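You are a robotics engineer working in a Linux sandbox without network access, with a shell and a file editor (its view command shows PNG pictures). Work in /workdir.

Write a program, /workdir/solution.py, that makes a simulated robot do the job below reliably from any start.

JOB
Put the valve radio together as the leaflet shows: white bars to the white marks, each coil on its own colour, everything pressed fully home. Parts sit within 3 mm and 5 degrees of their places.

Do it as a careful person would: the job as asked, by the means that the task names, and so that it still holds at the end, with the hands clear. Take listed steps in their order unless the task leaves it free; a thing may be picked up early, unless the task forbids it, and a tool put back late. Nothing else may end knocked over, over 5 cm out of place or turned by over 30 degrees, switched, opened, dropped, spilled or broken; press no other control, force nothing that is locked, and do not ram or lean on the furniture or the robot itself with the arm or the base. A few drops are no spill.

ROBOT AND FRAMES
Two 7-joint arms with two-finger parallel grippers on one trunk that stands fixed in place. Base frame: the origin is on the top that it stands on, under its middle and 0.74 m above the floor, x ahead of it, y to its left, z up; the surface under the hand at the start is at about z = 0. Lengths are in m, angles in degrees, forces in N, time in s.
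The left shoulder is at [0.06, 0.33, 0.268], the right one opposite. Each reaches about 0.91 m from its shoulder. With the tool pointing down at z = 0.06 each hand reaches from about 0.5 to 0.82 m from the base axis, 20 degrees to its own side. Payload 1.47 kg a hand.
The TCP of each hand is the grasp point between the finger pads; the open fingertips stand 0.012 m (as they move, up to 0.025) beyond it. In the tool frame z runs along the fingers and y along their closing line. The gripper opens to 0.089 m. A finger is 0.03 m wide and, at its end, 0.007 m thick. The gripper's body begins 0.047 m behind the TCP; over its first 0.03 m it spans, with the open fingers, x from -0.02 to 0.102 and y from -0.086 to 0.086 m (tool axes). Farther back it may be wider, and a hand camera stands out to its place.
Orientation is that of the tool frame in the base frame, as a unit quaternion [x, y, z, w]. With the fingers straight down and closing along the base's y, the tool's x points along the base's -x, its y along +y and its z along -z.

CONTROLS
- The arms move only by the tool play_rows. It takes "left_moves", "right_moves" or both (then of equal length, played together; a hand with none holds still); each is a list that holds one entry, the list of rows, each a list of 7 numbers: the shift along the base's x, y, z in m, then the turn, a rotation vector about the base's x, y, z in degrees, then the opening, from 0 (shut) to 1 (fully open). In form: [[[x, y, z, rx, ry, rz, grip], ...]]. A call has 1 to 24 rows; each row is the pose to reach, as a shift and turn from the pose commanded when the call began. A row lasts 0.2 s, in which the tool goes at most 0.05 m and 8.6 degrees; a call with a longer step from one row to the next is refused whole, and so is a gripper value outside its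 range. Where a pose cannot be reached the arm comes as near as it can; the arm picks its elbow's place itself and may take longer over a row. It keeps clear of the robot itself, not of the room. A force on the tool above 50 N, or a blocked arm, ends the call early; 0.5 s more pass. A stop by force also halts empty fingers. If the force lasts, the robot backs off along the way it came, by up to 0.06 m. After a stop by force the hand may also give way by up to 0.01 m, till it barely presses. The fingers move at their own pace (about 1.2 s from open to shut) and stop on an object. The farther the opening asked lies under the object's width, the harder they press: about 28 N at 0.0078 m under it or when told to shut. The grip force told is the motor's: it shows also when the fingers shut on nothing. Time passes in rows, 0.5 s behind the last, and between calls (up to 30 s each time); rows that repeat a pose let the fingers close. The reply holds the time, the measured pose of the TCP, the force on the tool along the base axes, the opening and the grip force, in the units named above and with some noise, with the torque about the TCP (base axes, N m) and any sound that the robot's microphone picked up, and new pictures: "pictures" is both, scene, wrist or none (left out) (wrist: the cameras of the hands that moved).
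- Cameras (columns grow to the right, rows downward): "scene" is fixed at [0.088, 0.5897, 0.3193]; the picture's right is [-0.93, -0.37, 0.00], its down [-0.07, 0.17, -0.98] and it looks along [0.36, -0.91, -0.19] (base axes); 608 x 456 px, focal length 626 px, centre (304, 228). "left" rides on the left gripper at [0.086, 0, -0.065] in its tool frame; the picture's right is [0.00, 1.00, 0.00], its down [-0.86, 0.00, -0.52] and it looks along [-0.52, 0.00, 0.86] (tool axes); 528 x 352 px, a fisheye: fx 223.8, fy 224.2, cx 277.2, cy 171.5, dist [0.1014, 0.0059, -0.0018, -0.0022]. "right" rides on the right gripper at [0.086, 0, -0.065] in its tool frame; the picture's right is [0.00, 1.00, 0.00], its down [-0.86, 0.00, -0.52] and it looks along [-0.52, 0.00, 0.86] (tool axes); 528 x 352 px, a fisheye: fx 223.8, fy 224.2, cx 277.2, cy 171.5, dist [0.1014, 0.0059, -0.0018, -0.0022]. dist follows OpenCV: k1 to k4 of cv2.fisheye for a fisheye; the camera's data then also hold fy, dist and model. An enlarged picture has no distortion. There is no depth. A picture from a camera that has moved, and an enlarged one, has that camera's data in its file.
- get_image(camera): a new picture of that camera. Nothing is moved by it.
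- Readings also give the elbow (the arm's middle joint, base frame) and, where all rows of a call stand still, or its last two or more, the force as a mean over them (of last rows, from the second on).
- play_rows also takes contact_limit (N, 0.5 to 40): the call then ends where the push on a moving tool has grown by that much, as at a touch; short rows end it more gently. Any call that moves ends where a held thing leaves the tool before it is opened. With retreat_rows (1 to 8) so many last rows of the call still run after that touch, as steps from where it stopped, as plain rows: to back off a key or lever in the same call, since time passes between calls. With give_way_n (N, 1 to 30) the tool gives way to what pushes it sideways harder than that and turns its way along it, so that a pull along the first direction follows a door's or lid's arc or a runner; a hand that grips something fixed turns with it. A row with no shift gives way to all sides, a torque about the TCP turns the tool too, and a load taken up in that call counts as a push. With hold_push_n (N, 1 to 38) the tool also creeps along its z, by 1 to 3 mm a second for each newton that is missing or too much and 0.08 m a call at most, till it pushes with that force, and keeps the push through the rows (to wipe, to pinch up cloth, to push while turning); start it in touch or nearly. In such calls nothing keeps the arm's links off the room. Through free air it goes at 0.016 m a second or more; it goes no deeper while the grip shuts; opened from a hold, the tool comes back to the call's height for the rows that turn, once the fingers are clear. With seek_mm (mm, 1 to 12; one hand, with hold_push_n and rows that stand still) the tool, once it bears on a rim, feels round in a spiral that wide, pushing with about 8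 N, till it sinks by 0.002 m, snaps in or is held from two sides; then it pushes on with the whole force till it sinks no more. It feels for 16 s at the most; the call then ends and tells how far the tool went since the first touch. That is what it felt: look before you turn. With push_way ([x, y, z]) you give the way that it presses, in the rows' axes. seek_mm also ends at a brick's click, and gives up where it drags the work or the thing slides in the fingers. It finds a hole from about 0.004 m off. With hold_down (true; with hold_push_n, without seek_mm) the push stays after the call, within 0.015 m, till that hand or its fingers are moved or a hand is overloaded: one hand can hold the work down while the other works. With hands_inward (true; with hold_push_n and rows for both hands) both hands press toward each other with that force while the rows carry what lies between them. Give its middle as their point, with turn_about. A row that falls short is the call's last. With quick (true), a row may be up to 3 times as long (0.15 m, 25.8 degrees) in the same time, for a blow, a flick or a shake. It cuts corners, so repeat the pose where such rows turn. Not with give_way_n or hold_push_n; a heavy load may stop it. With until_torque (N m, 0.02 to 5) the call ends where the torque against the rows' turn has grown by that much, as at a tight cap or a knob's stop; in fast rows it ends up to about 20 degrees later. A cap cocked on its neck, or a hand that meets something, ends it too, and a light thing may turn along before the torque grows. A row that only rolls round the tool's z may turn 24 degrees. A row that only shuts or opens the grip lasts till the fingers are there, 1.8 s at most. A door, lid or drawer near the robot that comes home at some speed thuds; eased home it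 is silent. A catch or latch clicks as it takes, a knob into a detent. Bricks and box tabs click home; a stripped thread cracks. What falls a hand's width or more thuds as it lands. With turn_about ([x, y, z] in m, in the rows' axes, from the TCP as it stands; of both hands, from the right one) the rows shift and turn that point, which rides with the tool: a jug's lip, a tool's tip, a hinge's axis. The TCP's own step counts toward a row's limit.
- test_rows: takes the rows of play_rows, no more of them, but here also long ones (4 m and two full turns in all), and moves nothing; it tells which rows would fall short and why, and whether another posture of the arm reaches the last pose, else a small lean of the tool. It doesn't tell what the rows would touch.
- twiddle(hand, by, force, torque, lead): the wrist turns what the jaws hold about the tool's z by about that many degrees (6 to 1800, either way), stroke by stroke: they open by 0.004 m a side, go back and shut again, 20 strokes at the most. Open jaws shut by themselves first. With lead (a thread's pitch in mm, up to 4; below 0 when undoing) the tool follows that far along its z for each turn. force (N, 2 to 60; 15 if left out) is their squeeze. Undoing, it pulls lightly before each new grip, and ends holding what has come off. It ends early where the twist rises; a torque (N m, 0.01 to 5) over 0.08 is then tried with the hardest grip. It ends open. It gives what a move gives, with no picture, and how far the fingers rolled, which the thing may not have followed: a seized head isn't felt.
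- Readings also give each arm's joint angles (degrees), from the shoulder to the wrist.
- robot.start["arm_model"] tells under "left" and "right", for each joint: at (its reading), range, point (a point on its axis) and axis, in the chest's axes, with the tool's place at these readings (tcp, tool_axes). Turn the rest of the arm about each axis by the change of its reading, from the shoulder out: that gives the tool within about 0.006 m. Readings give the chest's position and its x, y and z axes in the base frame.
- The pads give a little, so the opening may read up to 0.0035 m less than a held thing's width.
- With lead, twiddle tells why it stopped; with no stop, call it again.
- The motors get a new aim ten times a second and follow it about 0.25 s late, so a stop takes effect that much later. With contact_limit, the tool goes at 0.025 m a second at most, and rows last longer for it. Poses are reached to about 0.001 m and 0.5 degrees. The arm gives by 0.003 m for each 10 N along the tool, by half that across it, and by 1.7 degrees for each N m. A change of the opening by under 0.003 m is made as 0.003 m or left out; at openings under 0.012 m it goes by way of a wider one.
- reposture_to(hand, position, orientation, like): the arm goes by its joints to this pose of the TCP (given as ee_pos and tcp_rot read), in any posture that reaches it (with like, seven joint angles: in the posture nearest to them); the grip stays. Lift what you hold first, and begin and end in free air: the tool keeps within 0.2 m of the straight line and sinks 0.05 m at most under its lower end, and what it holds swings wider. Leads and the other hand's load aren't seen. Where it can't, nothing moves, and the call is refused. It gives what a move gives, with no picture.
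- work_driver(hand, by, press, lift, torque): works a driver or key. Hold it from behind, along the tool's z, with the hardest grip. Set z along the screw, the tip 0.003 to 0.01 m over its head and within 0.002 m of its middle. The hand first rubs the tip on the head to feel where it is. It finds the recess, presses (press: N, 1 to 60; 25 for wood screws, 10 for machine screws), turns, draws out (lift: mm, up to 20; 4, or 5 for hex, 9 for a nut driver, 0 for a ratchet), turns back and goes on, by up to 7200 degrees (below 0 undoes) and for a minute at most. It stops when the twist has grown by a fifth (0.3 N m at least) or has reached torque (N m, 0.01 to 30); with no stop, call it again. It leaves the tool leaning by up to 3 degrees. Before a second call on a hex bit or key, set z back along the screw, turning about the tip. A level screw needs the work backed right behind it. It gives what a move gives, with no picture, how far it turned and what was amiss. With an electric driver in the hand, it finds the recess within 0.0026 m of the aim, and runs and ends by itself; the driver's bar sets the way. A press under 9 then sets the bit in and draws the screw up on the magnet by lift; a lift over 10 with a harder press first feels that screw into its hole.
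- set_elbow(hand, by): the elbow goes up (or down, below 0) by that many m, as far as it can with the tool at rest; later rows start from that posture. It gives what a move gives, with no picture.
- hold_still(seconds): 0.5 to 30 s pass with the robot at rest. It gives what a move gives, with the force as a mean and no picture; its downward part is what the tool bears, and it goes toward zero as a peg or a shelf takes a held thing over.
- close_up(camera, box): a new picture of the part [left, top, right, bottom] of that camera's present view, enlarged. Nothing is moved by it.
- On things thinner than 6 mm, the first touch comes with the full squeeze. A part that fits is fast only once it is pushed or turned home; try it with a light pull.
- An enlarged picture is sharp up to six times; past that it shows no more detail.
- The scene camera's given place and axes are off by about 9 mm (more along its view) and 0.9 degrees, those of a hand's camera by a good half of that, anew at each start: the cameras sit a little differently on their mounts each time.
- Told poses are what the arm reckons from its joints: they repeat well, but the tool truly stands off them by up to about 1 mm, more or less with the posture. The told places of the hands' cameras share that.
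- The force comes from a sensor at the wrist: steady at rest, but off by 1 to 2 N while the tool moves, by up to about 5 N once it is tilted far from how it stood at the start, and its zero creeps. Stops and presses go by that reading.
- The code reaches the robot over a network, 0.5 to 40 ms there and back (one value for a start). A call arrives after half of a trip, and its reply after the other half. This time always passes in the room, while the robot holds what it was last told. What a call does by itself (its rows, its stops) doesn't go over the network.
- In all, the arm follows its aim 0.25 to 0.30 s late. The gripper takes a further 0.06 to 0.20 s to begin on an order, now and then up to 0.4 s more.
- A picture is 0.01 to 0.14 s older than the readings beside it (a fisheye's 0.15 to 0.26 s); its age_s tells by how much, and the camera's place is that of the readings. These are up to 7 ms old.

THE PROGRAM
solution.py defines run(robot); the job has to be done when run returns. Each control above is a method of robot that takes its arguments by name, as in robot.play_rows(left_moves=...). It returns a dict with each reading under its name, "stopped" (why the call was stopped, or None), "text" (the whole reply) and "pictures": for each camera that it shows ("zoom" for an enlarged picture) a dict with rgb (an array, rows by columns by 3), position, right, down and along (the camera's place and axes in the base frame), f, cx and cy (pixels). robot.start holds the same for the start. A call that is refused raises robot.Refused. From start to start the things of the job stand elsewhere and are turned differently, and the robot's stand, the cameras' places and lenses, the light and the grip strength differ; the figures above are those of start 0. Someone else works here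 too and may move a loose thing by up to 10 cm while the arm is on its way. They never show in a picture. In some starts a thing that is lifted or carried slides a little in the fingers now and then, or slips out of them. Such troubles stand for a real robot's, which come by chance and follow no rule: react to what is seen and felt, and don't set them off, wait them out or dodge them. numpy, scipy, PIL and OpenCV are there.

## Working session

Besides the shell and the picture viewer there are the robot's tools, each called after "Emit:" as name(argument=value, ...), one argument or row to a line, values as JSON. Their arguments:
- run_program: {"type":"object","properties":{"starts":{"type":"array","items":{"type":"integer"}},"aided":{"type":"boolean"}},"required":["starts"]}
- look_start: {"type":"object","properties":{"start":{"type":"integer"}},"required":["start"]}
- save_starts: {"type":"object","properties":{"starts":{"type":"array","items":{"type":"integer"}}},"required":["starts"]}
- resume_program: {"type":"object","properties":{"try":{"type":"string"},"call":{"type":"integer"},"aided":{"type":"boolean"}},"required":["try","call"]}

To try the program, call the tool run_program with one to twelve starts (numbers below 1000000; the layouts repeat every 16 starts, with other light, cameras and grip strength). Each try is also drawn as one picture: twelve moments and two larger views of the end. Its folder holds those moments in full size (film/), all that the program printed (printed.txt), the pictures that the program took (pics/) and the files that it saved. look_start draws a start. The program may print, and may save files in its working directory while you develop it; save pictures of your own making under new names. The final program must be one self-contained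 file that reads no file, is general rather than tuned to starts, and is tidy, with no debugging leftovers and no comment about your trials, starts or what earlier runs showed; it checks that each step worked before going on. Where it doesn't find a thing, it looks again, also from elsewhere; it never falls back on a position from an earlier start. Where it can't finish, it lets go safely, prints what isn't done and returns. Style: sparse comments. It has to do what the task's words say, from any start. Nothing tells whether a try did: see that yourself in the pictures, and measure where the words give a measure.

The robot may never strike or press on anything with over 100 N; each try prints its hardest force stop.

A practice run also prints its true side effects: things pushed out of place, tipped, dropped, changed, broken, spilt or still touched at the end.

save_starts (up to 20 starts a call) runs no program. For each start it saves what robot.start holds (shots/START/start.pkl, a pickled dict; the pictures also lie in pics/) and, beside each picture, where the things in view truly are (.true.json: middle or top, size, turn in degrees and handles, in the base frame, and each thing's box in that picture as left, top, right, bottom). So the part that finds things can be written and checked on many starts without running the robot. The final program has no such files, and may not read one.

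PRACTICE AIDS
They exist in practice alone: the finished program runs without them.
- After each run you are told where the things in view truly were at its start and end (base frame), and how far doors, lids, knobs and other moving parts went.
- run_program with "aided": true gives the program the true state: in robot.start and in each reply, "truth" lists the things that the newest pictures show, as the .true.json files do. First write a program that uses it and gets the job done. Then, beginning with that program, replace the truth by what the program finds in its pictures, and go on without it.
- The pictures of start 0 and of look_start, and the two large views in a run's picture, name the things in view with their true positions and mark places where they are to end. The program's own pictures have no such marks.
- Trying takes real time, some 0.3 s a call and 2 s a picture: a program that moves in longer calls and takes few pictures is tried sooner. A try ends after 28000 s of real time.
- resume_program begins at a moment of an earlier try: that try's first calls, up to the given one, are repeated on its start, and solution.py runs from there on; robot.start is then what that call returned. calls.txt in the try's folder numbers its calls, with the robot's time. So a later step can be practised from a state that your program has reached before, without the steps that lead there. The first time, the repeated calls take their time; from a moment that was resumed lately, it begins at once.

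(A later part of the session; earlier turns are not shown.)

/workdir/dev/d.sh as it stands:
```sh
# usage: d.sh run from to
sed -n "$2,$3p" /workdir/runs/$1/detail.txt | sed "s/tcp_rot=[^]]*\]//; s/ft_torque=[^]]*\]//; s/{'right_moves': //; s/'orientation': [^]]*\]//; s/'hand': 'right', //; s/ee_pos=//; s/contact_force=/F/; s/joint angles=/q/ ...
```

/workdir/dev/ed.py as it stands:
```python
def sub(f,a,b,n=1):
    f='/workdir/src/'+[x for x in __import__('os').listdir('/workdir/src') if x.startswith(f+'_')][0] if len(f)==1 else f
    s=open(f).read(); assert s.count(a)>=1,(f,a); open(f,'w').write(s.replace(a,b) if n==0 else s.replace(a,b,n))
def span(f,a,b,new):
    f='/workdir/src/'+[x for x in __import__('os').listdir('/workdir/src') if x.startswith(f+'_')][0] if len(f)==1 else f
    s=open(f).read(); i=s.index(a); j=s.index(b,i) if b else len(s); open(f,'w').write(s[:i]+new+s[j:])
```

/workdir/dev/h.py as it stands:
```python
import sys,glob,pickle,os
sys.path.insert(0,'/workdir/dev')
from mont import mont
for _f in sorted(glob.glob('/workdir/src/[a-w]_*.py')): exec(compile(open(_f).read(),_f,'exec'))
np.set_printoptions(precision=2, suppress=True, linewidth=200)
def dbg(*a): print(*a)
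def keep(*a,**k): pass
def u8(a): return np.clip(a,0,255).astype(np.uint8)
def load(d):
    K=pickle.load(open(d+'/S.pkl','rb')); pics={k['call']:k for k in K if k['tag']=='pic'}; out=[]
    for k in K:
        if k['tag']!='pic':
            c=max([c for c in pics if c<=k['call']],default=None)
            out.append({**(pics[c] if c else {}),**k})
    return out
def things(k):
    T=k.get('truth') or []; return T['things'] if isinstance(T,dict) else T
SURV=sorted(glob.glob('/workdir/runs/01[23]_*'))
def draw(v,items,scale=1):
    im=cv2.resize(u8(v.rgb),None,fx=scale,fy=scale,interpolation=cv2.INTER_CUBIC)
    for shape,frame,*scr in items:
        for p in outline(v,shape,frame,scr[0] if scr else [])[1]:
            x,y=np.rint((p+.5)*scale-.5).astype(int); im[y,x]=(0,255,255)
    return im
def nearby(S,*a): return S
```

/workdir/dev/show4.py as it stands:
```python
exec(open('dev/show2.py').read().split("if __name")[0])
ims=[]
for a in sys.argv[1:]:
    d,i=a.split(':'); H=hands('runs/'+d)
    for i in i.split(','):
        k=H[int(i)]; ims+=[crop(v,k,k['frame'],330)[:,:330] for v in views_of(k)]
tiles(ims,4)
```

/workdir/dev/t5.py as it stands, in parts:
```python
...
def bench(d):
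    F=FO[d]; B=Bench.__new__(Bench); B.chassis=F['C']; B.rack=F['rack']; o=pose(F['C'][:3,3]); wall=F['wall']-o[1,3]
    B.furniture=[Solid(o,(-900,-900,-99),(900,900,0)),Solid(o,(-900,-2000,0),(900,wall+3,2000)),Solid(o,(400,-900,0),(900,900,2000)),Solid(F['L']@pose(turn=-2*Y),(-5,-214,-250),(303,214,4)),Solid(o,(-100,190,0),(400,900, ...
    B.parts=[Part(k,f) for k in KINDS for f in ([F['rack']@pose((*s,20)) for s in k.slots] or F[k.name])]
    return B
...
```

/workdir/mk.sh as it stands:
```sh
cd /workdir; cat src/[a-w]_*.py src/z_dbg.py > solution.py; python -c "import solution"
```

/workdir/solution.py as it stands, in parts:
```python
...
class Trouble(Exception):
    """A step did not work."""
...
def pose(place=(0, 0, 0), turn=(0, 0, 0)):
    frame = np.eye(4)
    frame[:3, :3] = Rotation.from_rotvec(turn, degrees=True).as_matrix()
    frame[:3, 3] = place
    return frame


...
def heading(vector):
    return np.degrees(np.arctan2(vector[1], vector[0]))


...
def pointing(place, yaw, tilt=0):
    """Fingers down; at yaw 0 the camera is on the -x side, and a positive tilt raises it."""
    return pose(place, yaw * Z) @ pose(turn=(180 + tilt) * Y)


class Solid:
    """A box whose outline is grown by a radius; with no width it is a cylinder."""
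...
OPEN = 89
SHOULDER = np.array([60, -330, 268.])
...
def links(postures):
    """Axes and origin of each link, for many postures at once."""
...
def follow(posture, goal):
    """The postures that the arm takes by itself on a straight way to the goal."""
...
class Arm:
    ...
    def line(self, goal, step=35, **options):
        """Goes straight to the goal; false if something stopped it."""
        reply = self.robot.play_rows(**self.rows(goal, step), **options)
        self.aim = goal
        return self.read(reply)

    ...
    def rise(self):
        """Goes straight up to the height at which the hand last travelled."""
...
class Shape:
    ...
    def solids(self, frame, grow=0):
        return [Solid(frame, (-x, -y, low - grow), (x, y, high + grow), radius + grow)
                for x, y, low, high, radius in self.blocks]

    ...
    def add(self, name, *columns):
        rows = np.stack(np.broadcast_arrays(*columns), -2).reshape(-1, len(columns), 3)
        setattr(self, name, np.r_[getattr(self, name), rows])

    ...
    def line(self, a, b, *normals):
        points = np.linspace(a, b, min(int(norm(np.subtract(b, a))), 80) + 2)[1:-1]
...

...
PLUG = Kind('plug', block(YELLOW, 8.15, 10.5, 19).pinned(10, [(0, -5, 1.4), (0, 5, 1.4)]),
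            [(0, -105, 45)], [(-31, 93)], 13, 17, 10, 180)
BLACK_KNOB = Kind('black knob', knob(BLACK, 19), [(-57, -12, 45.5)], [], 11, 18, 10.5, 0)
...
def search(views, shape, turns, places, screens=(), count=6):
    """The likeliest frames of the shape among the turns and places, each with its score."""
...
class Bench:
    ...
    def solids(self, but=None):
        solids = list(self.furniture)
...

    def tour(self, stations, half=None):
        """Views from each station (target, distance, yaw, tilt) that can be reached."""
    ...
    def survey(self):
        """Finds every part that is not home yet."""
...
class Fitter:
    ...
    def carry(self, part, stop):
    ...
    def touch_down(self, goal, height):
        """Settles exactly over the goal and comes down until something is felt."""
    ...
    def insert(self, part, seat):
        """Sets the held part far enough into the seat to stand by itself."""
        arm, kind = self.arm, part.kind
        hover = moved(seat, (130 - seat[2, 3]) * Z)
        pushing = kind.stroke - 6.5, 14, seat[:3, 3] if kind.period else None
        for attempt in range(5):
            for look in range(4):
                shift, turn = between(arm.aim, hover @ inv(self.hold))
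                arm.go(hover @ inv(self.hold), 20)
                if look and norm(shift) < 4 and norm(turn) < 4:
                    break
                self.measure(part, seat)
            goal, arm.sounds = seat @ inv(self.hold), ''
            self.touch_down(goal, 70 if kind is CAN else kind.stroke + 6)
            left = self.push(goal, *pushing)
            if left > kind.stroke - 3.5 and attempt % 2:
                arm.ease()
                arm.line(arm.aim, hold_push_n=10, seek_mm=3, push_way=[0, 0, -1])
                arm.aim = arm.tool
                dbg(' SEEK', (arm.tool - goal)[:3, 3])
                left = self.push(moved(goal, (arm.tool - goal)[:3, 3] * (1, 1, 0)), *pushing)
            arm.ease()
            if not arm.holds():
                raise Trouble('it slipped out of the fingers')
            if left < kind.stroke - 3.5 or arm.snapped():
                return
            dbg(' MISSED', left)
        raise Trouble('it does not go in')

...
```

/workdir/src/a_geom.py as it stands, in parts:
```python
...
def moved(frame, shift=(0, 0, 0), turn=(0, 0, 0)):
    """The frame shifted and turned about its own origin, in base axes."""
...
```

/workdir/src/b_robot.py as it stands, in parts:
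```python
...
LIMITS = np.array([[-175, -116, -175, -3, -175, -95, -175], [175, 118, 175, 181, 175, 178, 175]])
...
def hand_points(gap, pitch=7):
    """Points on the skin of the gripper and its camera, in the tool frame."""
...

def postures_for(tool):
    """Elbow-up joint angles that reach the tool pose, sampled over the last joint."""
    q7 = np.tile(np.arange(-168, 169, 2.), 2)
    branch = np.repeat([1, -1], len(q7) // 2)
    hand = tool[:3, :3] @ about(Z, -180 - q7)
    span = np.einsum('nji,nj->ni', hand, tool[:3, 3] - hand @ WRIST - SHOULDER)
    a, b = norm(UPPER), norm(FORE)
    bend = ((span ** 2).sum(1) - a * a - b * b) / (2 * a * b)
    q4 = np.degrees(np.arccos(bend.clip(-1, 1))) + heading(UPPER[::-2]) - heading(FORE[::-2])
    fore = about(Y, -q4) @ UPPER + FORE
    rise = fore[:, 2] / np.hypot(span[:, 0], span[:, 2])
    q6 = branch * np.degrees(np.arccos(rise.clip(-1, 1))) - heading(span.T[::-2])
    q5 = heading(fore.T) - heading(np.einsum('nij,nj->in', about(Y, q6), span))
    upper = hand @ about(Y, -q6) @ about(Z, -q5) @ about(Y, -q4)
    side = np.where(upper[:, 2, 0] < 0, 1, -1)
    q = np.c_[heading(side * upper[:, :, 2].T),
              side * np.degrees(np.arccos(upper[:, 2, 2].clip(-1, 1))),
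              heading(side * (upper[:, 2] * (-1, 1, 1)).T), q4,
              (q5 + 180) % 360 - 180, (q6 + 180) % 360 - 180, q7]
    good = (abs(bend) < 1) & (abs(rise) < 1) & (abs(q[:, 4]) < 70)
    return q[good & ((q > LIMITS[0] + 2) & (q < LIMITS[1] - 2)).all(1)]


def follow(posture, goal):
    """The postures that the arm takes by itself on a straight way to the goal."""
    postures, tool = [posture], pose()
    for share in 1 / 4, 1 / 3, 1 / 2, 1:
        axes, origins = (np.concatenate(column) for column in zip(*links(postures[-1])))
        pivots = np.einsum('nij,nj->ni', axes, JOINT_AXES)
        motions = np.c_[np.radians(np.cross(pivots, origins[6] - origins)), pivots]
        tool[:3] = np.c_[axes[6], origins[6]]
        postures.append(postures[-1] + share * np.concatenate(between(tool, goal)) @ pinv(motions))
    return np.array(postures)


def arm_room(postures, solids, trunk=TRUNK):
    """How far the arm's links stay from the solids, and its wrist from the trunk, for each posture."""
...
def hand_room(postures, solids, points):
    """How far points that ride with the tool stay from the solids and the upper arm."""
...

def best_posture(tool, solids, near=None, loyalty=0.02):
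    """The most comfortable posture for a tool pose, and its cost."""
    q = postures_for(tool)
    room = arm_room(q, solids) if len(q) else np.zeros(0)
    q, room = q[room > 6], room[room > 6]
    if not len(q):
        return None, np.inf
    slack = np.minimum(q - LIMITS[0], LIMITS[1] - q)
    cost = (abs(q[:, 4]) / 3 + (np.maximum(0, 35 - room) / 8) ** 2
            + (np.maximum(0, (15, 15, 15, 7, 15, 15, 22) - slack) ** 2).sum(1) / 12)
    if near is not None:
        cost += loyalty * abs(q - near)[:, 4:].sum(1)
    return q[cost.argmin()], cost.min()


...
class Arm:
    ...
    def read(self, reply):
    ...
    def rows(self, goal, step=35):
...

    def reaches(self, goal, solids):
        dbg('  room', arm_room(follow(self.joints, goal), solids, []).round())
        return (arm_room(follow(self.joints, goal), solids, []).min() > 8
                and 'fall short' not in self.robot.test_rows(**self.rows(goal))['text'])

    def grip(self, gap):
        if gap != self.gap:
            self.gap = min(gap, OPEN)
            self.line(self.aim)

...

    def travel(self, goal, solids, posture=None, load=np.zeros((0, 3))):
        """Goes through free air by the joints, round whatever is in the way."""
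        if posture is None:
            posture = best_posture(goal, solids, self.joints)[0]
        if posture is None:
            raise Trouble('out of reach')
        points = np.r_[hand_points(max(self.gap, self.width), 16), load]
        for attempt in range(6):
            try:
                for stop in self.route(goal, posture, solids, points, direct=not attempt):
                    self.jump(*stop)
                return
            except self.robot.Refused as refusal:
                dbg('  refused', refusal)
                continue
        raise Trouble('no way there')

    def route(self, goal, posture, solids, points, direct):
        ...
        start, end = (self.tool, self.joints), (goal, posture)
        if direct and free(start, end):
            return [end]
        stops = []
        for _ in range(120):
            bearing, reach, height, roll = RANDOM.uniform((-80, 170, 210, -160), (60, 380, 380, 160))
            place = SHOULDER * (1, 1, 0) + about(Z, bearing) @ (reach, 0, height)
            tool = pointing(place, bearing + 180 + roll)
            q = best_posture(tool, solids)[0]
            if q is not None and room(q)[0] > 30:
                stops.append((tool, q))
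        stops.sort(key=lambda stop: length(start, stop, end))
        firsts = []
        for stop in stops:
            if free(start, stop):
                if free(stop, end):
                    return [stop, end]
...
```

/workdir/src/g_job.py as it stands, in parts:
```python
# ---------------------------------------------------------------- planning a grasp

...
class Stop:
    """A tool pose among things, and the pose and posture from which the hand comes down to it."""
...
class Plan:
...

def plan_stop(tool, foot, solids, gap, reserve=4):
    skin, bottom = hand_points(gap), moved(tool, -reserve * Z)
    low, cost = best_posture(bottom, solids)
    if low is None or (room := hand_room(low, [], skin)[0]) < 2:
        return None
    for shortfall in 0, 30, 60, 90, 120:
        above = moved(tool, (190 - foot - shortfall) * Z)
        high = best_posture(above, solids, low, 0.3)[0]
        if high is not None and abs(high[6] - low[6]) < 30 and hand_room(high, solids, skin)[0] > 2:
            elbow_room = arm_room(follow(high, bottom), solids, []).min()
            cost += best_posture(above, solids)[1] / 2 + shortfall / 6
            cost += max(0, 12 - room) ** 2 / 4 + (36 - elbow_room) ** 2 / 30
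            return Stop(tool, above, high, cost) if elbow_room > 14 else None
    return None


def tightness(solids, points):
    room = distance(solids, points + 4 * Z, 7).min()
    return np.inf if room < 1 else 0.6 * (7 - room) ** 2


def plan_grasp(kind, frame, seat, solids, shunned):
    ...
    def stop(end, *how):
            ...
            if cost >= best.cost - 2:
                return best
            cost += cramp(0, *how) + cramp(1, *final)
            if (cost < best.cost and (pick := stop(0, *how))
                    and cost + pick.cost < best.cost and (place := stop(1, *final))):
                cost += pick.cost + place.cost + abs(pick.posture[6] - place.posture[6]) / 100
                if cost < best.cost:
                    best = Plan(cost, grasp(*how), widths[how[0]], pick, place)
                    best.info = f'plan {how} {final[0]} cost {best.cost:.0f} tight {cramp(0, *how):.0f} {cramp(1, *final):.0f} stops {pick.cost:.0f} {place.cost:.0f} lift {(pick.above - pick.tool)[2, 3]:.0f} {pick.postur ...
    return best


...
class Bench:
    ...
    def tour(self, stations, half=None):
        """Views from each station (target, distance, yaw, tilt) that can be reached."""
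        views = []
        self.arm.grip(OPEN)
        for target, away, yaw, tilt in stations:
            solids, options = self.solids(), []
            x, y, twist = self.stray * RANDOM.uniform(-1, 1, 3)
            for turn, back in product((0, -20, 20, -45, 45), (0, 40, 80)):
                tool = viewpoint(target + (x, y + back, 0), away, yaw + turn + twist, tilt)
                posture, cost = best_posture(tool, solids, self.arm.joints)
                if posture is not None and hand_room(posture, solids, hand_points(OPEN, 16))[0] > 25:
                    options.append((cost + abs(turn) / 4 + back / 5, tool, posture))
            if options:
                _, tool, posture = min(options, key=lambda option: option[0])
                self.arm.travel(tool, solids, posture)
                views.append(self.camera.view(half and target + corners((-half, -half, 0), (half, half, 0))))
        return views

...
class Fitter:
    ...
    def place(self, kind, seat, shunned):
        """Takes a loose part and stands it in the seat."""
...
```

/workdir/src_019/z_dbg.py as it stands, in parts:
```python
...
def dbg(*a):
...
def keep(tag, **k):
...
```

View /workdir/runs/020_start69/film.png

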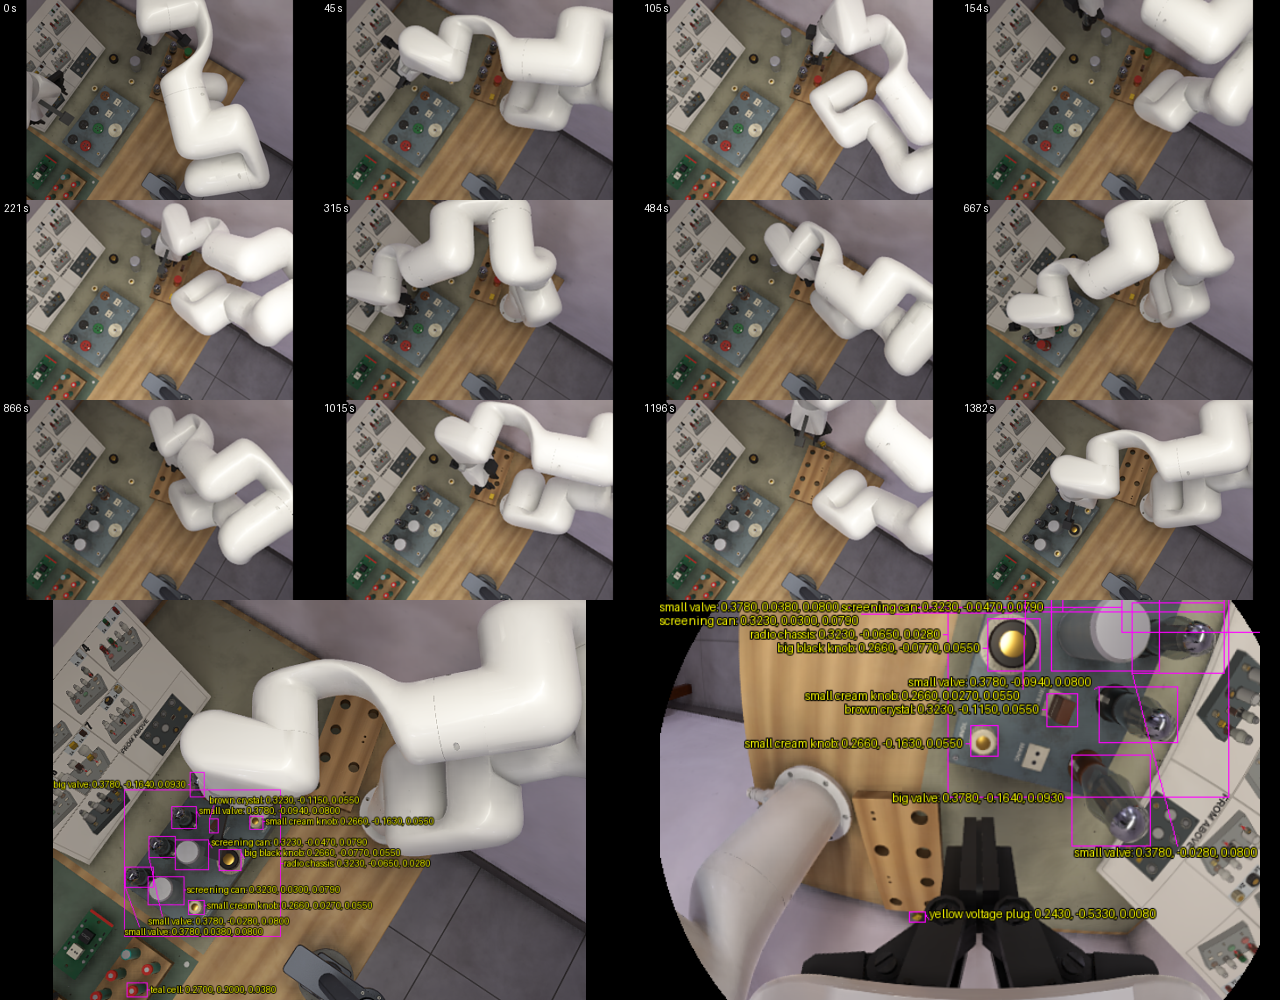

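```bash
cd /workdir && cat > dev/drift2.py <<'EOF'
import re, glob, sys
sys.path.insert(0,'/workdir')
from solution import *
np.set_printoptions(precision=0,suppress=True,linewidth=200)
def toolof(q):
    A,p=links(q)[6]; T=np.eye(4); T[:3,:3]=A[0]; T[:3,3]=p[0]; return T
Q=[];out=[]
for f in sorted(glob.glob(f'runs/{sys.argv[1]}_*/detail.txt')):
    prev=None
    for l in open(f):
        m=re.search(r'joint angles=(\[.*?\])',l)
        if not m: continue
        q=np.array(eval(m.group(1))); Q.append(q)
        if 'play_rows' in l and 'right_moves' in l and prev is not None and abs(q-prev).max()>3:
            p=follow(prev,toolof(q))[-1]; e=norm(links(p)[3][1]-links(q)[3][1])
            if e>9: out.append((e,f[5:17],l.split()[0],prev,q,p))
        prev=q
Q=np.array(Q); print(Q.min(0),Q.max(0), np.sort(Q[:,3])[-400::40].round(1).tolist())
for o in sorted(out,key=lambda o:-o[0])[:14]: print(round(o[0]),*o[1:])
print(len(out))
EOF
python dev/drift2.py '0[12][089]'; sh dev/d.sh 019_start53 1 999 | grep 'q\[[-0-9.]*,[-0-9.]*,[-0-9.]*,1\(79\|8\)' | head -3;  grep -B14 -A6 SEEK runs/020_start73/log.txt | cut -c1-130;
```

```text
[-107.  -99. -110.   89.  -56.   10. -160.] [160.  35.  90. 180.  40. 115. 164.] [176.6, 176.7, 176.8, 177.0, 177.1, 177.3, 177.6, 177.8, 178.0, 178.5]
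58 018_start35/ 142 [-50. -55.  49. 169.   7.  82. 123.] [-45. -35.  45. 173.  -1.  65. 140.] [-55. -43.  59. 173.  12.  66. 130.]
57 020_start67/ 180 [-50. -56.  48. 169.   7.  82. 123.] [-45. -35.  45. 173.  -1.  66. 140.] [-54. -43.  59. 173.  11.  67. 130.]
56 019_start51/ 179 [-50. -55.  48. 169.   6.  82. 123.] [-45. -35.  45. 173.  -1.  66. 140.] [-54. -43.  59. 173.  11.  67. 130.]
55 020_start69/ 678 [  25.  -52.   22.  175.   -0.   34. -137.] [  36.  -50.    6.  174.  -22.   36. -123.] [  25.  -52.   22.  175.   -1.   34. -137.]
30 018_start37/ 236 [-25. -58.  19. 154.   0. 102. 139.] [-28. -55.  34. 173.  13.  79. 139.] [-22. -53.  26. 173.   8.  79. 144.]
27 019_start47/ 313 [ 126.  -12.  -75.  117.    3.   68. -100.] [ 141.  -10.  -92.  124.    6.   59. -103.] [ 138.   -4.  -90.  124.   12.   60. -108.]
27 019_start55/ 267 [ 125.  -13.  -74.  118.    3.   68. -100.] [ 141.  -10.  -91.  124.    6.   59. -103.] [ 138.   -5.  -90.  124.   12.   60. -108.]
26 020_start71/ 267 [125. -13. -74. 118.   3.  68. -99.] [ 140.   -9.  -91.  124.    6.   59. -104.] [ 137.   -4.  -89.  124.   12.   59. -108.]
23 019_start54/ 286 [ 126.  -12.  -75.  117.    3.   68. -100.] [ 140.  -10.  -91.  124.    6.   59. -104.] [ 138.   -5.  -90.  124.   11.   59. -108.]
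18 020_start70/ 273 [126. -13. -75. 117.   3.  68. -99.] [ 140.  -10.  -91.  124.    6.   59. -103.] [ 138.   -6.  -90.  124.   10.   59. -106.]
18 020_start69/ 681 [  33.  -51.   11.  174.  -16.   37. -127.] [  30.  -55.   14.  170.   -9.   45. -133.] [  34.  -54.   10.  170.  -15.   46. -130.]
17 020_start69/ 680 [  36.  -50.    6.  174.  -22.   36. -123.] [  33.  -51.   11.  174.  -16.   37. -127.] [  37.  -50.    7.  174.  -21.   38. -123.]
10 020_start74/ 704 [ 57.  11. -39. 138.  30.  37.  64.] [ 56. -12. -38. 128.   3.  61.  87.] [ 60. -14. -42. 129.   1.  61.  88.]
9 020_start68/ 154 [-54. -36. -12. 177.   8.  21. 143.] [-57. -54.  -8. 160.   3.  56. 151.] [-59. -54.  -6. 160.   5.  56. 149.]
14
690 play_rows ([-0.0003,-0.0006,-0.0008,0.0,0.0,0.0,0.0],2)} -> [0.3088,-0.1701,0.0824] F[-0.8,-1.1,13.0] width=0.0208 q[14.8,-30.8,30.0,179.0,-9.8,9.8,-126.9] 984.0 []
691 play_rows ([-0.0,-0.0002,-0.0005,0.0,0.0,0.0,0.0],2)} -> [0.3087,-0.1701,0.0824] F[-0.9,-0.9,13.0] width=0.0208 q[14.8,-30.8,30.0,179.0,-9.8,9.8,-126.9] 984.9 []
692 play_rows ([-0.0,-0.0002,-0.0005,0.0,0.0,0.0,0.0],2)} -> [0.3088,-0.1697,0.0818] F[-1.2,-1.7,14.7] width=0.0208 q[14.5,-30.6,30.3,179.0,-9.9,9.5,-126.7] 985.9 []
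   push [-0.25  0.27 12.51] [-2.6 -1.4 14.2] -7
 MISSED 12.514271867832477
 chassis [-0.27  0.17] q0.88
 chassis [-0.04 -0.03] q0.54
 key -0.2 q0.56
 in hand [-0.18  0.02 -0.19] [ 0.13 -0.28  0.82] q0.63 at [ 377.36 -165.52  130.08] -0.8 
   push [-0.05  1.14 12.69] [-0.5 -0.5  1. ] -9
   push [ 0.25  1.24 12.69] [-0.4 -0.2  4.1] -9
   push [ 0.45  1.24 12.69] [-2.3 -0.9  8.7] -16
   push [ 0.45  1.04 12.69] [-2.4 -0.5 10. ] -6
   push [ 0.35  0.64 12.69] [-1.2  0.1 11.1] -8
   push [ 0.65  0.54 12.49] [-2.   0.1 13.1] -8
   push [ 0.55  0.64 12.49] [-0.4 -0.7 12.7] -10
   push [ 0.35  0.54 12.49] [-0.1 -0.4 14.1] -10
 SEEK [-3.15 -2.66  5.19]
   push [-0.   -0.    5.19] [ 0.2 -0.2  0.7] 11
  jump [ 378. -164.  214.] [  26.  -21.    2.  140.    1.   61. -108.] [ 2.  0. -2. -0. -1.  0.  0.]
  room [36. 36. 36. 36. 36.]
   push [0.88 0.03 5.46] [ 0.4  0.5 -0.2] 0
   push [1.78 0.63 5.46] [0.  0.5 3.2] 0
   push [1.48 1.13 5.46] [0.4 0.3 5. ] 0
```

```bash
cd /workdir && for s in 73 64 69; do grep 'plan\|in hand \[\|MISSED\|calib' runs/020_start$s/log.txt | awk '/in hand/{printf "%d", n++} {print}' | grep -B2 -A1 'MISSED\|calib' | cut -c1-150 | head -9; done; python dev/show4.py 020_start73:3,4 020_start69:5,6
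```

```text
calib [28, 28, 28, 28, 28] [-0.51 -0.98  2.26 -0.33 -0.03 -0.09] [322.66 -65.67   0.11] [-0.12  0.05  0.13] 0.20148705158476332 [0.34 0.02]
small valve plan (-40, 0, 0) -40 cost 3 tight 1 0 stops 0 1 lift 170 [   6.  -43.   -1.  149.   -1.   74. -134.]
--
big valve plan (-40, 0, 0) -40 cost 1 tight 0 0 stops 0 0 lift 170 [  -8.  -42.    0.  147.    0.   76. -148.]
3 in hand [-1.48 -0.69  0.51] [ 0.44 -0.72  1.76] q0.62 at [ 378.88 -165.81  129.81] -2.0 
 MISSED 12.514271867832477
4 in hand [-0.18  0.02 -0.19] [ 0.13 -0.28  0.82] q0.63 at [ 377.36 -165.52  130.08] -0.8 
calib [28, 28, 28, 28, 28] [-0.91 -4.77 -0.36 -0.21 -0.3  -0.13] [323.33 -64.64   0.18] [ 0.05 -0.03  0.17] 0.18635224333650058 [0.15 0.01]
small valve plan (-40, 0, 0) -40 cost 2 tight 1 0 stops 0 1 lift 170 [  11.  -36.    1.  145.    1.   71. -126.]
--
big valve plan (-40, 0, 0) -40 cost 1 tight 0 0 stops 0 0 lift 170 [  -1.  -39.    1.  145.    0.   74. -138.]
3 in hand [-0.44  0.46  0.68] [-0.12 -0.06 -0.59] q0.69 at [ 378.8  -163.08  129.21] 0.6 
 MISSED 10.783177977961657
4 in hand [ 0.61 -0.79 -0.43] [0.8  0.34 2.76] q0.67 at [ 376.63 -164.35  130.24] -2.8 
calib [28, 28, 28, 28, 28] [ 0.31  7.89  4.3  -0.05 -0.71  0.1 ] [322.24 -65.04   0.65] [-0.07  0.02 -0.13] 0.20034448575643182 [0.51 0.05]
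small valve plan (10, 15, 0) 10 cost 11 tight 2 0 stops 0 0 lift 169 [-49. -40.  19. 145.  -0.  81. 122.]
--
4 in hand [-4.01  0.58  6.73] [-0.15 -0.52 -1.4 ] q0.63 at [321.86  30.51 122.14] 1.2 
5 in hand [ 0.08 -0.2  -0.04] [-0.25  0.22  0.25] q0.64 at [322.26  29.73 130.16] -0.4 
 MISSED 13.601897036146497
6 in hand [-0.09 -0.07  0.05] [-0.05 -0.11  0.29] q0.63 at [321.56  29.59 130.16] -0.3 
--
13 in hand [-0.93  0.98  2.28] [-0.07  1.96 -0.08] q0.71 at [ 323.84 -169.04  128.13] -179.7 
```

View /workdir/v/show.png

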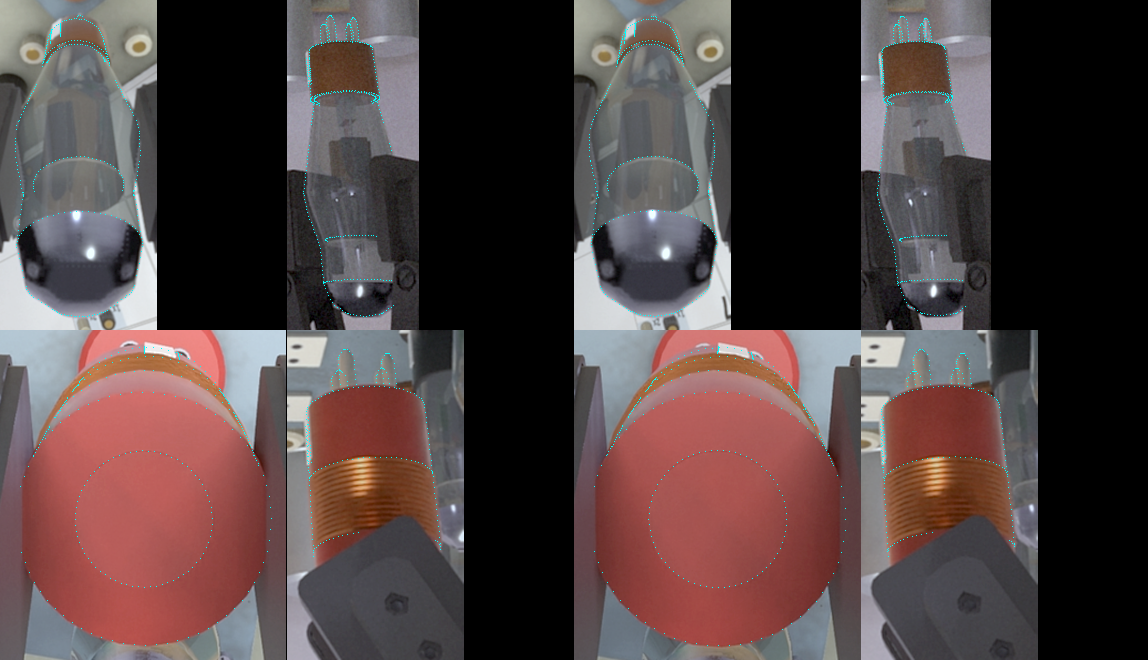

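```bash
cd /workdir && cat > /tmp/e4.py <<'EOF'
exec(open('dev/ed.py').read())
sub('b','''def postures_for(tool):''','''def slack(postures):
    return np.minimum(postures - LIMITS[0], LIMITS[1] - postures)


def postures_for(tool):''')
sub('b','return q[good & ((q > LIMITS[0] + 2) & (q < LIMITS[1] - 2)).all(1)]','return q[good & (slack(q).min(1) > 2)]')
sub('b','''    slack = np.minimum(q - LIMITS[0], LIMITS[1] - q)
''','')
sub('b','22) - slack) ** 2','22) - slack(q)) ** 2')
span('b','    def reaches(','    def grip(','''    def reaches(self, goal, solids):
        """Whether the arm gets straight to the goal without touching or swinging its elbow."""
        way = follow(self.joints, goal)
        dbg('  room', arm_room(way, solids, []).min().round(), '\\n  slack', slack(way).min().round(1))
        return (arm_room(way, solids, []).min() > 8 and slack(way).min() > 2
                and 'fall short' not in self.robot.test_rows(**self.rows(goal))['text'])

''')
span('g','''            elbow_room = ''','''    return None


def tightness''','''            way = follow(high, bottom)
            elbow_room, play = arm_room(way, solids, []).min(), slack(way).min()
            cost += best_posture(above, solids)[1] / 2 + shortfall / 6
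            cost += max(0, 12 - room) ** 2 / 4 + (36 - elbow_room) ** 2 / 30 + 3 * max(0, 5.5 - play) ** 2
            return Stop(tool, above, high, cost) if elbow_room > 14 and play > 2.3 else None
''')
EOF
python /tmp/e4.py && sh mk.sh && time python dev/t4.py | cut -c1-260
```

```text
17 15s press plug 3 10
19 25s small valve (0, 40, 0) 0 cost 33 tight 5 0 stops 5 4  | press crystal 1 5 | press plug 6 20 | press black knob 1 10 | press cream knob 3 15
16 15s press plug 7 5
20 14s press plug 6 5 | press cream knob 1 5
21 20s green coil (20, 30, 0) 20 cost 18 tight 1 2 stops 0 1  | plug (-180, -35, -7) 0 cost 106 tight 0 0 stops 0 83  | press plug 7 5 | cream knob (-130, -15, 0) -80 cost 19 tight 12 0 stops 1 0 
22 10s press plug 7 5
23 9s press plug 7 5
24 14s press plug 7 5
25 10s press plug 7 5
26 12s press plug 7 5
27 22s small valve FAIL | press crystal 0 5 | press plug 6 20 | press black knob 1 10 | press cream knob 3 15
29 12s press plug 7 5
30 20s small valve FAIL | press crystal 1 5 | press plug 6 20 | press black knob 1 10 | press cream knob 3 15
31 14s press plug 7 5
real	1m57.246s
user	3m33.311s
sys	0m0.164s
```

```bash
cd /workdir && cat > /tmp/e5.py <<'EOF'
exec(open('dev/ed.py').read())
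span('g','''    for shortfall in 0, 30''','''    return None


def tightness''','''    for shortfall in 0, 30, 60, 90, 120:
        above = moved(tool, (190 - foot - shortfall) * Z)
        strain = best_posture(above, solids)[1]
        if strain < np.inf:
            way = follow(low, above)
            if (slack(way).min() > 2 and arm_room(way, solids, []).min() > 14
                    and hand_room(way[-1], solids, skin)[0] > 2):
                return Stop(tool, above, way[-1], cost + strain / 2 + shortfall / 6 + max(0, 12 - room) ** 2 / 4)
''')
sub('b','''            + (np.maximum(0, (15, 15, 15, 7, 15, 15, 22) - slack(q)) ** 2).sum(1) / 12)''','''            + 20 * (np.maximum(0, 1 - slack(q) / (15, 15, 15, 7, 15, 15, 25)) ** 2).sum(1))''')
sub('g','''lift {(pick.above - pick.tool)[2, 3]:.0f} {pick.posture.round()}''','''{follow(pick.posture, pick.tool)[-1].round()[3:5]} {follow(place.posture, place.tool)[-1].round()[3:5]} lift {(pick.above - pick.tool)[2, 3]:.0f}''')
EOF
python /tmp/e5.py && sh mk.sh && time python dev/t4.py | sed 's/  */ /g' | cut -c1-330
```

```text
17 17s press cream knob 0 5
19 23s small valve (-180, -40, 0) -180 cost 30 tight 5 0 stops 0 0 [174. 3.] [130. -1.] | press plug 18 0 | press black knob 1 10 | press cream knob 2 15
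16 12s press cream knob 1 5
20 10s press cream knob 1 5
21 20s green coil (20, 30, 0) 20 cost 19 tight 1 2 stops 0 1 [169. 2.] [117. -1.] | plug (-180, -25, -7) 0 cost 36 tight 0 0 stops 4 14 [178. -1.] [180. 12.] | press cream knob 1 5
22 11s 
23 12s press cream knob 1 5
24 14s 
25 13s press cream knob 0 5
26 10s press cream knob 0 5
27 15s small valve (90, -15, 0) 90 cost 53 tight 17 0 stops 21 0 [176. -57.] [168. -1.] | press plug 20 0 | press black knob 1 10 | press cream knob 2 15
29 12s plug (-180, -20, -7) 0 cost 35 tight 0 0 stops 16 2 [172. 0.] [177. 1.] 
30 15s small valve (90, -15, 0) 90 cost 52 tight 17 0 stops 21 0 [175. -58.] [168. -2.] | press plug 19 0 | press black knob 1 10 | press cream knob 2 15
31 13s plug (-180, -15, -7) 0 cost 22 tight 0 0 stops 7 0 [176. 1.] [174. 2.] | press cream knob 1 5
real	1m43.012s
user	3m14.573s
sys	0m0.108s
```

```bash
cd /workdir && sed -i 's|for share in 1 / 4, 1 / 3, 1 / 2, 1:|for share in 1 / 5, 1 / 4, 1 / 3, 1 / 2, 1, 1:|' src/b_robot.py && sh mk.sh && python - <<'EOF'
from solution import *
np.set_printoptions(precision=0,suppress=True,linewidth=200)
wall=[Solid(pose(),(-900,-2000,0),(900,-540,2000))]
tool=pointing((308,-170,72),0,-25)
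q=postures_for(tool)
for a,r,h in list(zip(q,arm_room(q,wall),hand_room(q,[],hand_points(28))))[::2]: print(a,r.round(),h.round(),arm_room(a,wall,[]).round())
EOF
```

```text
[  -3.  -35.   70.  175.   56.   12. -168.] -4.0 40.0 [36.]
[  -1.  -33.   67.  176.   50.   10. -164.] -3.0 40.0 [36.]
[   0.  -32.   64.  177.   44.    9. -160.] -0.0 40.0 [36.]
[   2.  -31.   60.  177.   38.    8. -156.] 3.0 40.0 [36.]
[   3.  -31.   57.  178.   32.    7. -152.] 8.0 40.0 [36.]
[   5.  -30.   54.  178.   26.    7. -148.] 13.0 40.0 [36.]
[   6.  -30.   51.  179.   20.    7. -144.] 19.0 40.0 [36.]
[  11.  -28.   32.  179.  -18.    7. -120.] 36.0 40.0 [36.]
[  11.  -27.   29.  179.  -25.    7. -116.] 36.0 40.0 [36.]
[  13.  -27.   26.  178.  -31.    7. -112.] 36.0 40.0 [36.]
[  14.  -26.   22.  178.  -37.    8. -108.] 36.0 40.0 [36.]
[  16.  -25.   19.  177.  -43.    9. -104.] 36.0 40.0 [36.]
[  19.  -25.   14.  176.  -49.   10. -100.] 36.0 40.0 [36.]
[ 23. -24.   9. 175. -54.  12. -96.] 36.0 40.0 [36.]
[ 29. -23.   2. 175. -60.  14. -92.] 36.0 40.0 [36.]
[ 38. -23.  -8. 174. -66.  17. -88.] 36.0 40.0 [36.]
```

```bash
cd /workdir && cat > /tmp/e6.py <<'EOF'
exec(open('dev/ed.py').read())
span('b','def best_posture(','# ------','''def ranked_postures(tool, solids):
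    """The postures for a tool pose, each with its cost, the most comfortable first."""
    q = postures_for(tool)
    room = arm_room(q, solids) if len(q) else np.zeros(0)
    cost = (abs(q[:, 4]) / 3 + (np.maximum(0, 35 - room) / 8) ** 2
            + 50 * (np.maximum(0, 1 - slack(q) / (12, 12, 12, 6.5, 12, 12, 22)) ** 2).sum(1))
    return [(q[i], cost[i]) for i in np.argsort(cost) if room[i] > 6]


def best_posture(tool, solids):
    return next(iter(ranked_postures(tool, solids)), (None, np.inf))


''')
sub('b','''    def travel(self, goal, solids, posture=None, load=np.zeros((0, 3))):''','''    def travel(self, goal, solids, posture, load=np.zeros((0, 3))):''')
span('b','''        if posture is None:
            posture = best''','''        points = np.r_[hand_points(max''','')
sub('g','best_posture(tool, solids, self.arm.joints)','best_posture(tool, solids)')
span('g','def plan_stop(','def tightness(','''def plan_stop(tool, foot, solids, gap, reserve=4):
    skin, stops = hand_points(gap), []
    for low, cost in ranked_postures(moved(tool, -reserve * Z), solids)[:18:3]:
        if stops and cost > stops[-1].cost - 3:
            break
        room = hand_room(low, [], skin)[0]
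        for shortfall in (0, 30, 60, 90, 120) if room > 2 else ():
            above = moved(tool, (190 - foot - shortfall) * Z)
            way = follow(low, above)
            elbow_room = arm_room(way, solids, []).min()
            if slack(way).min() > 2 and elbow_room > 14 and hand_room(way[-1], solids, skin)[0] > 2:
                strain = shortfall / 6 + max(0, 12 - room) ** 2 / 4 + (36 - elbow_room) ** 2 / 50
                stops.append(Stop(tool, above, way[-1], cost + strain))
                break
    return min(stops, key=lambda stop: stop.cost, default=None)


''')
sub('g','''{follow(pick.posture, pick.tool)[-1].round()[3:5]} {follow(place.posture, place.tool)[-1].round()[3:5]}''','''{pick.posture.round()[4]} {follow(pick.posture, pick.tool)[-1].round()[3:5]} {place.posture.round()[4]} {follow(place.posture, place.tool)[-1].round()[3:5]} {(pick.above - pick.tool)[2, 3]:.0f} {(place.above - place.tool)[2, 3]:.0f}''')
EOF
python /tmp/e6.py && sh mk.sh && time python dev/t4.py | sed 's/  */ /g' | cut -c1-330
```

```text
17 24s press plug 8 5
19 22s small valve (0, 40, 0) 0 cost 27 tight 5 0 stops 0 4 -8.0 [173. 1.] 5.0 [129. 19.] 170 145 | press plug 10 15 | press black knob 1 10 | press cream knob 3 15
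16 13s press plug 8 5
20 11s press plug 6 5 | press cream knob 1 5
21 19s green coil (20, 30, 0) 20 cost 18 tight 1 2 stops 0 1 -3.0 [168. -0.] 5.0 [116. -1.] 169 139 | plug (-180, -25, 0) 0 cost 59 tight 0 0 stops 31 17 -1.0 [178. -1.] -1.0 [178. -6.] 169 144 | press plug 8 5
22 11s press plug 8 5
23 13s press plug 8 5
24 16s press plug 8 5
25 12s press plug 8 5
26 20s press plug 8 5
27 23s small valve (90, -15, 0) 90 cost 53 tight 17 0 stops 21 0 -24.0 [175. -60.] -1.0 [167. -0.] 170 145 | press plug 10 15 | press black knob 1 10 | press cream knob 3 15
29 16s press plug 8 5
30 17s small valve (90, -15, 0) 90 cost 52 tight 17 0 stops 21 0 -25.0 [174. -60.] -1.0 [167. -1.] 170 145 | press plug 10 15 | press black knob 1 10 | press cream knob 4 15
31 12s press plug 8 5
real	1m55.775s
user	3m48.296s
sys	0m0.204s
```

```bash
cd /workdir && cat > /tmp/e7.py <<'EOF'
exec(open('dev/ed.py').read())
sub('g','''            self.touch_down(goal, 70 if''','''            if not arm.reaches(moved(goal, pushing[0] * Z), self.bench.solids()):
                dbg(' not in reach at the seat')
                if not (stop := plan_stop(goal, seat[2, 3], self.bench.solids(part), arm.width)):
                    break
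                self.carry(part, stop)
                continue
            self.touch_down(goal, 70 if''')
sub('d',"[(0, -105, 45)], [(-31, 93)], 13, 17, 10, 180)","[(0, -105, 45)], [(-31, 93)], 12, 17, 10, 180)")
EOF
python /tmp/e7.py; cat mk.sh; cat > src/y_fault.py <<'EOF'


# ================================================================ dev fault injection
_FAULT = dict(p=0.5, collect=True)
_carry = Fitter.carry
def _faulty_carry(self, part, stop):
    arm = self.arm
    if not hasattr(self, 'rng'):
        self.rng = np.random.default_rng(int(arm.robot.start['pictures']['right']['rgb'].sum())); self.tried = set()
    key = (part.kind.name, sum(p.seated for p in self.bench.parts), getattr(self, 'given_up', 0))
    first = key not in self.tried
    self.tried.add(key)
    if not first or self.rng.random() > _FAULT.get(part.kind.name, _FAULT['p']):
        return _carry(self, part, stop)
    arm.rise()
    way = (stop.above - arm.aim)[:3, 3] * (1, 1, 0) * max(0, self.rng.uniform(-0.4, 0.9))
    turn = self.rng.normal(0, 7, 3) * (1, 1, 0)
    arm.line(moved(arm.aim, way * 0.7, turn))
    arm.gap = min(OPEN, arm.width + 8)
    arm.line(moved(arm.aim, way * 0.3), 15)
    arm.robot.hold_still(seconds=4)
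    dbg('DROPPED', part.kind.name, arm.tool[:3, 3]); keep('drop', kind=part.kind.name, at=arm.tool)
    self.dropped = part.kind
    raise Trouble('it slipped out of the fingers')
Fitter.carry = _faulty_carry
if _FAULT['collect']:
    def _persist(self, step, *details):
        try:
            self.dropped = None
            return step(0, *details)
        except (Trouble, self.arm.robot.Refused) as t:
            dbg('TROUBLE', t)
        b = self.bench; self.given_up = getattr(self, 'given_up', 0) + 1
        try:
            self.arm.rise(); b.survey()
            T = {}
            for k in [k for k in _KEEP if k['tag'] == 'pic'][-3:]:
                for t in (k['truth']['things'] if isinstance(k['truth'], dict) else k['truth']): T[t['name'], tuple(np.round(t['centre'], 2))] = t
            keep('survey', chassis=b.chassis, rack=b.rack, parts=[(p.kind.name, p.frame, p.seated) for p in b.parts], T=list(T.values()))
            old = getattr(self, 'old', set()); self.old = set(T)
            for key, t in T.items():
                if key not in old and t['tilt'] > 10 and 'leaflet' not in t['name'] and -0.7 < t['centre'][1] < b.chassis[1, 3] / 1000 + 0.17:
                    c = np.multiply(t['centre'], 1000); y = heading(c - SHOULDER) + 180
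                    n = len(b.tour([(c, 250, y + 70, 5), (c, 250, y - 70, 5)], 70))
                    keep('fallen', t=t, n=n); dbg('FALLEN', t['name'], c, t['yaw'], t['tilt'])
        except (Trouble, self.arm.robot.Refused) as t:
            dbg('TROUBLE2', t)
    Fitter.persist = _persist
EOF
echo 'cd /workdir; cat src/[a-w]_*.py src/z_dbg.py src/y_fault.py > solution.py' > mkf.sh; sh mkf.sh; python -c "import solution"
```

```text
cd /workdir; cat src/[a-w]_*.py src/z_dbg.py > solution.py; python -c "import solution"
```

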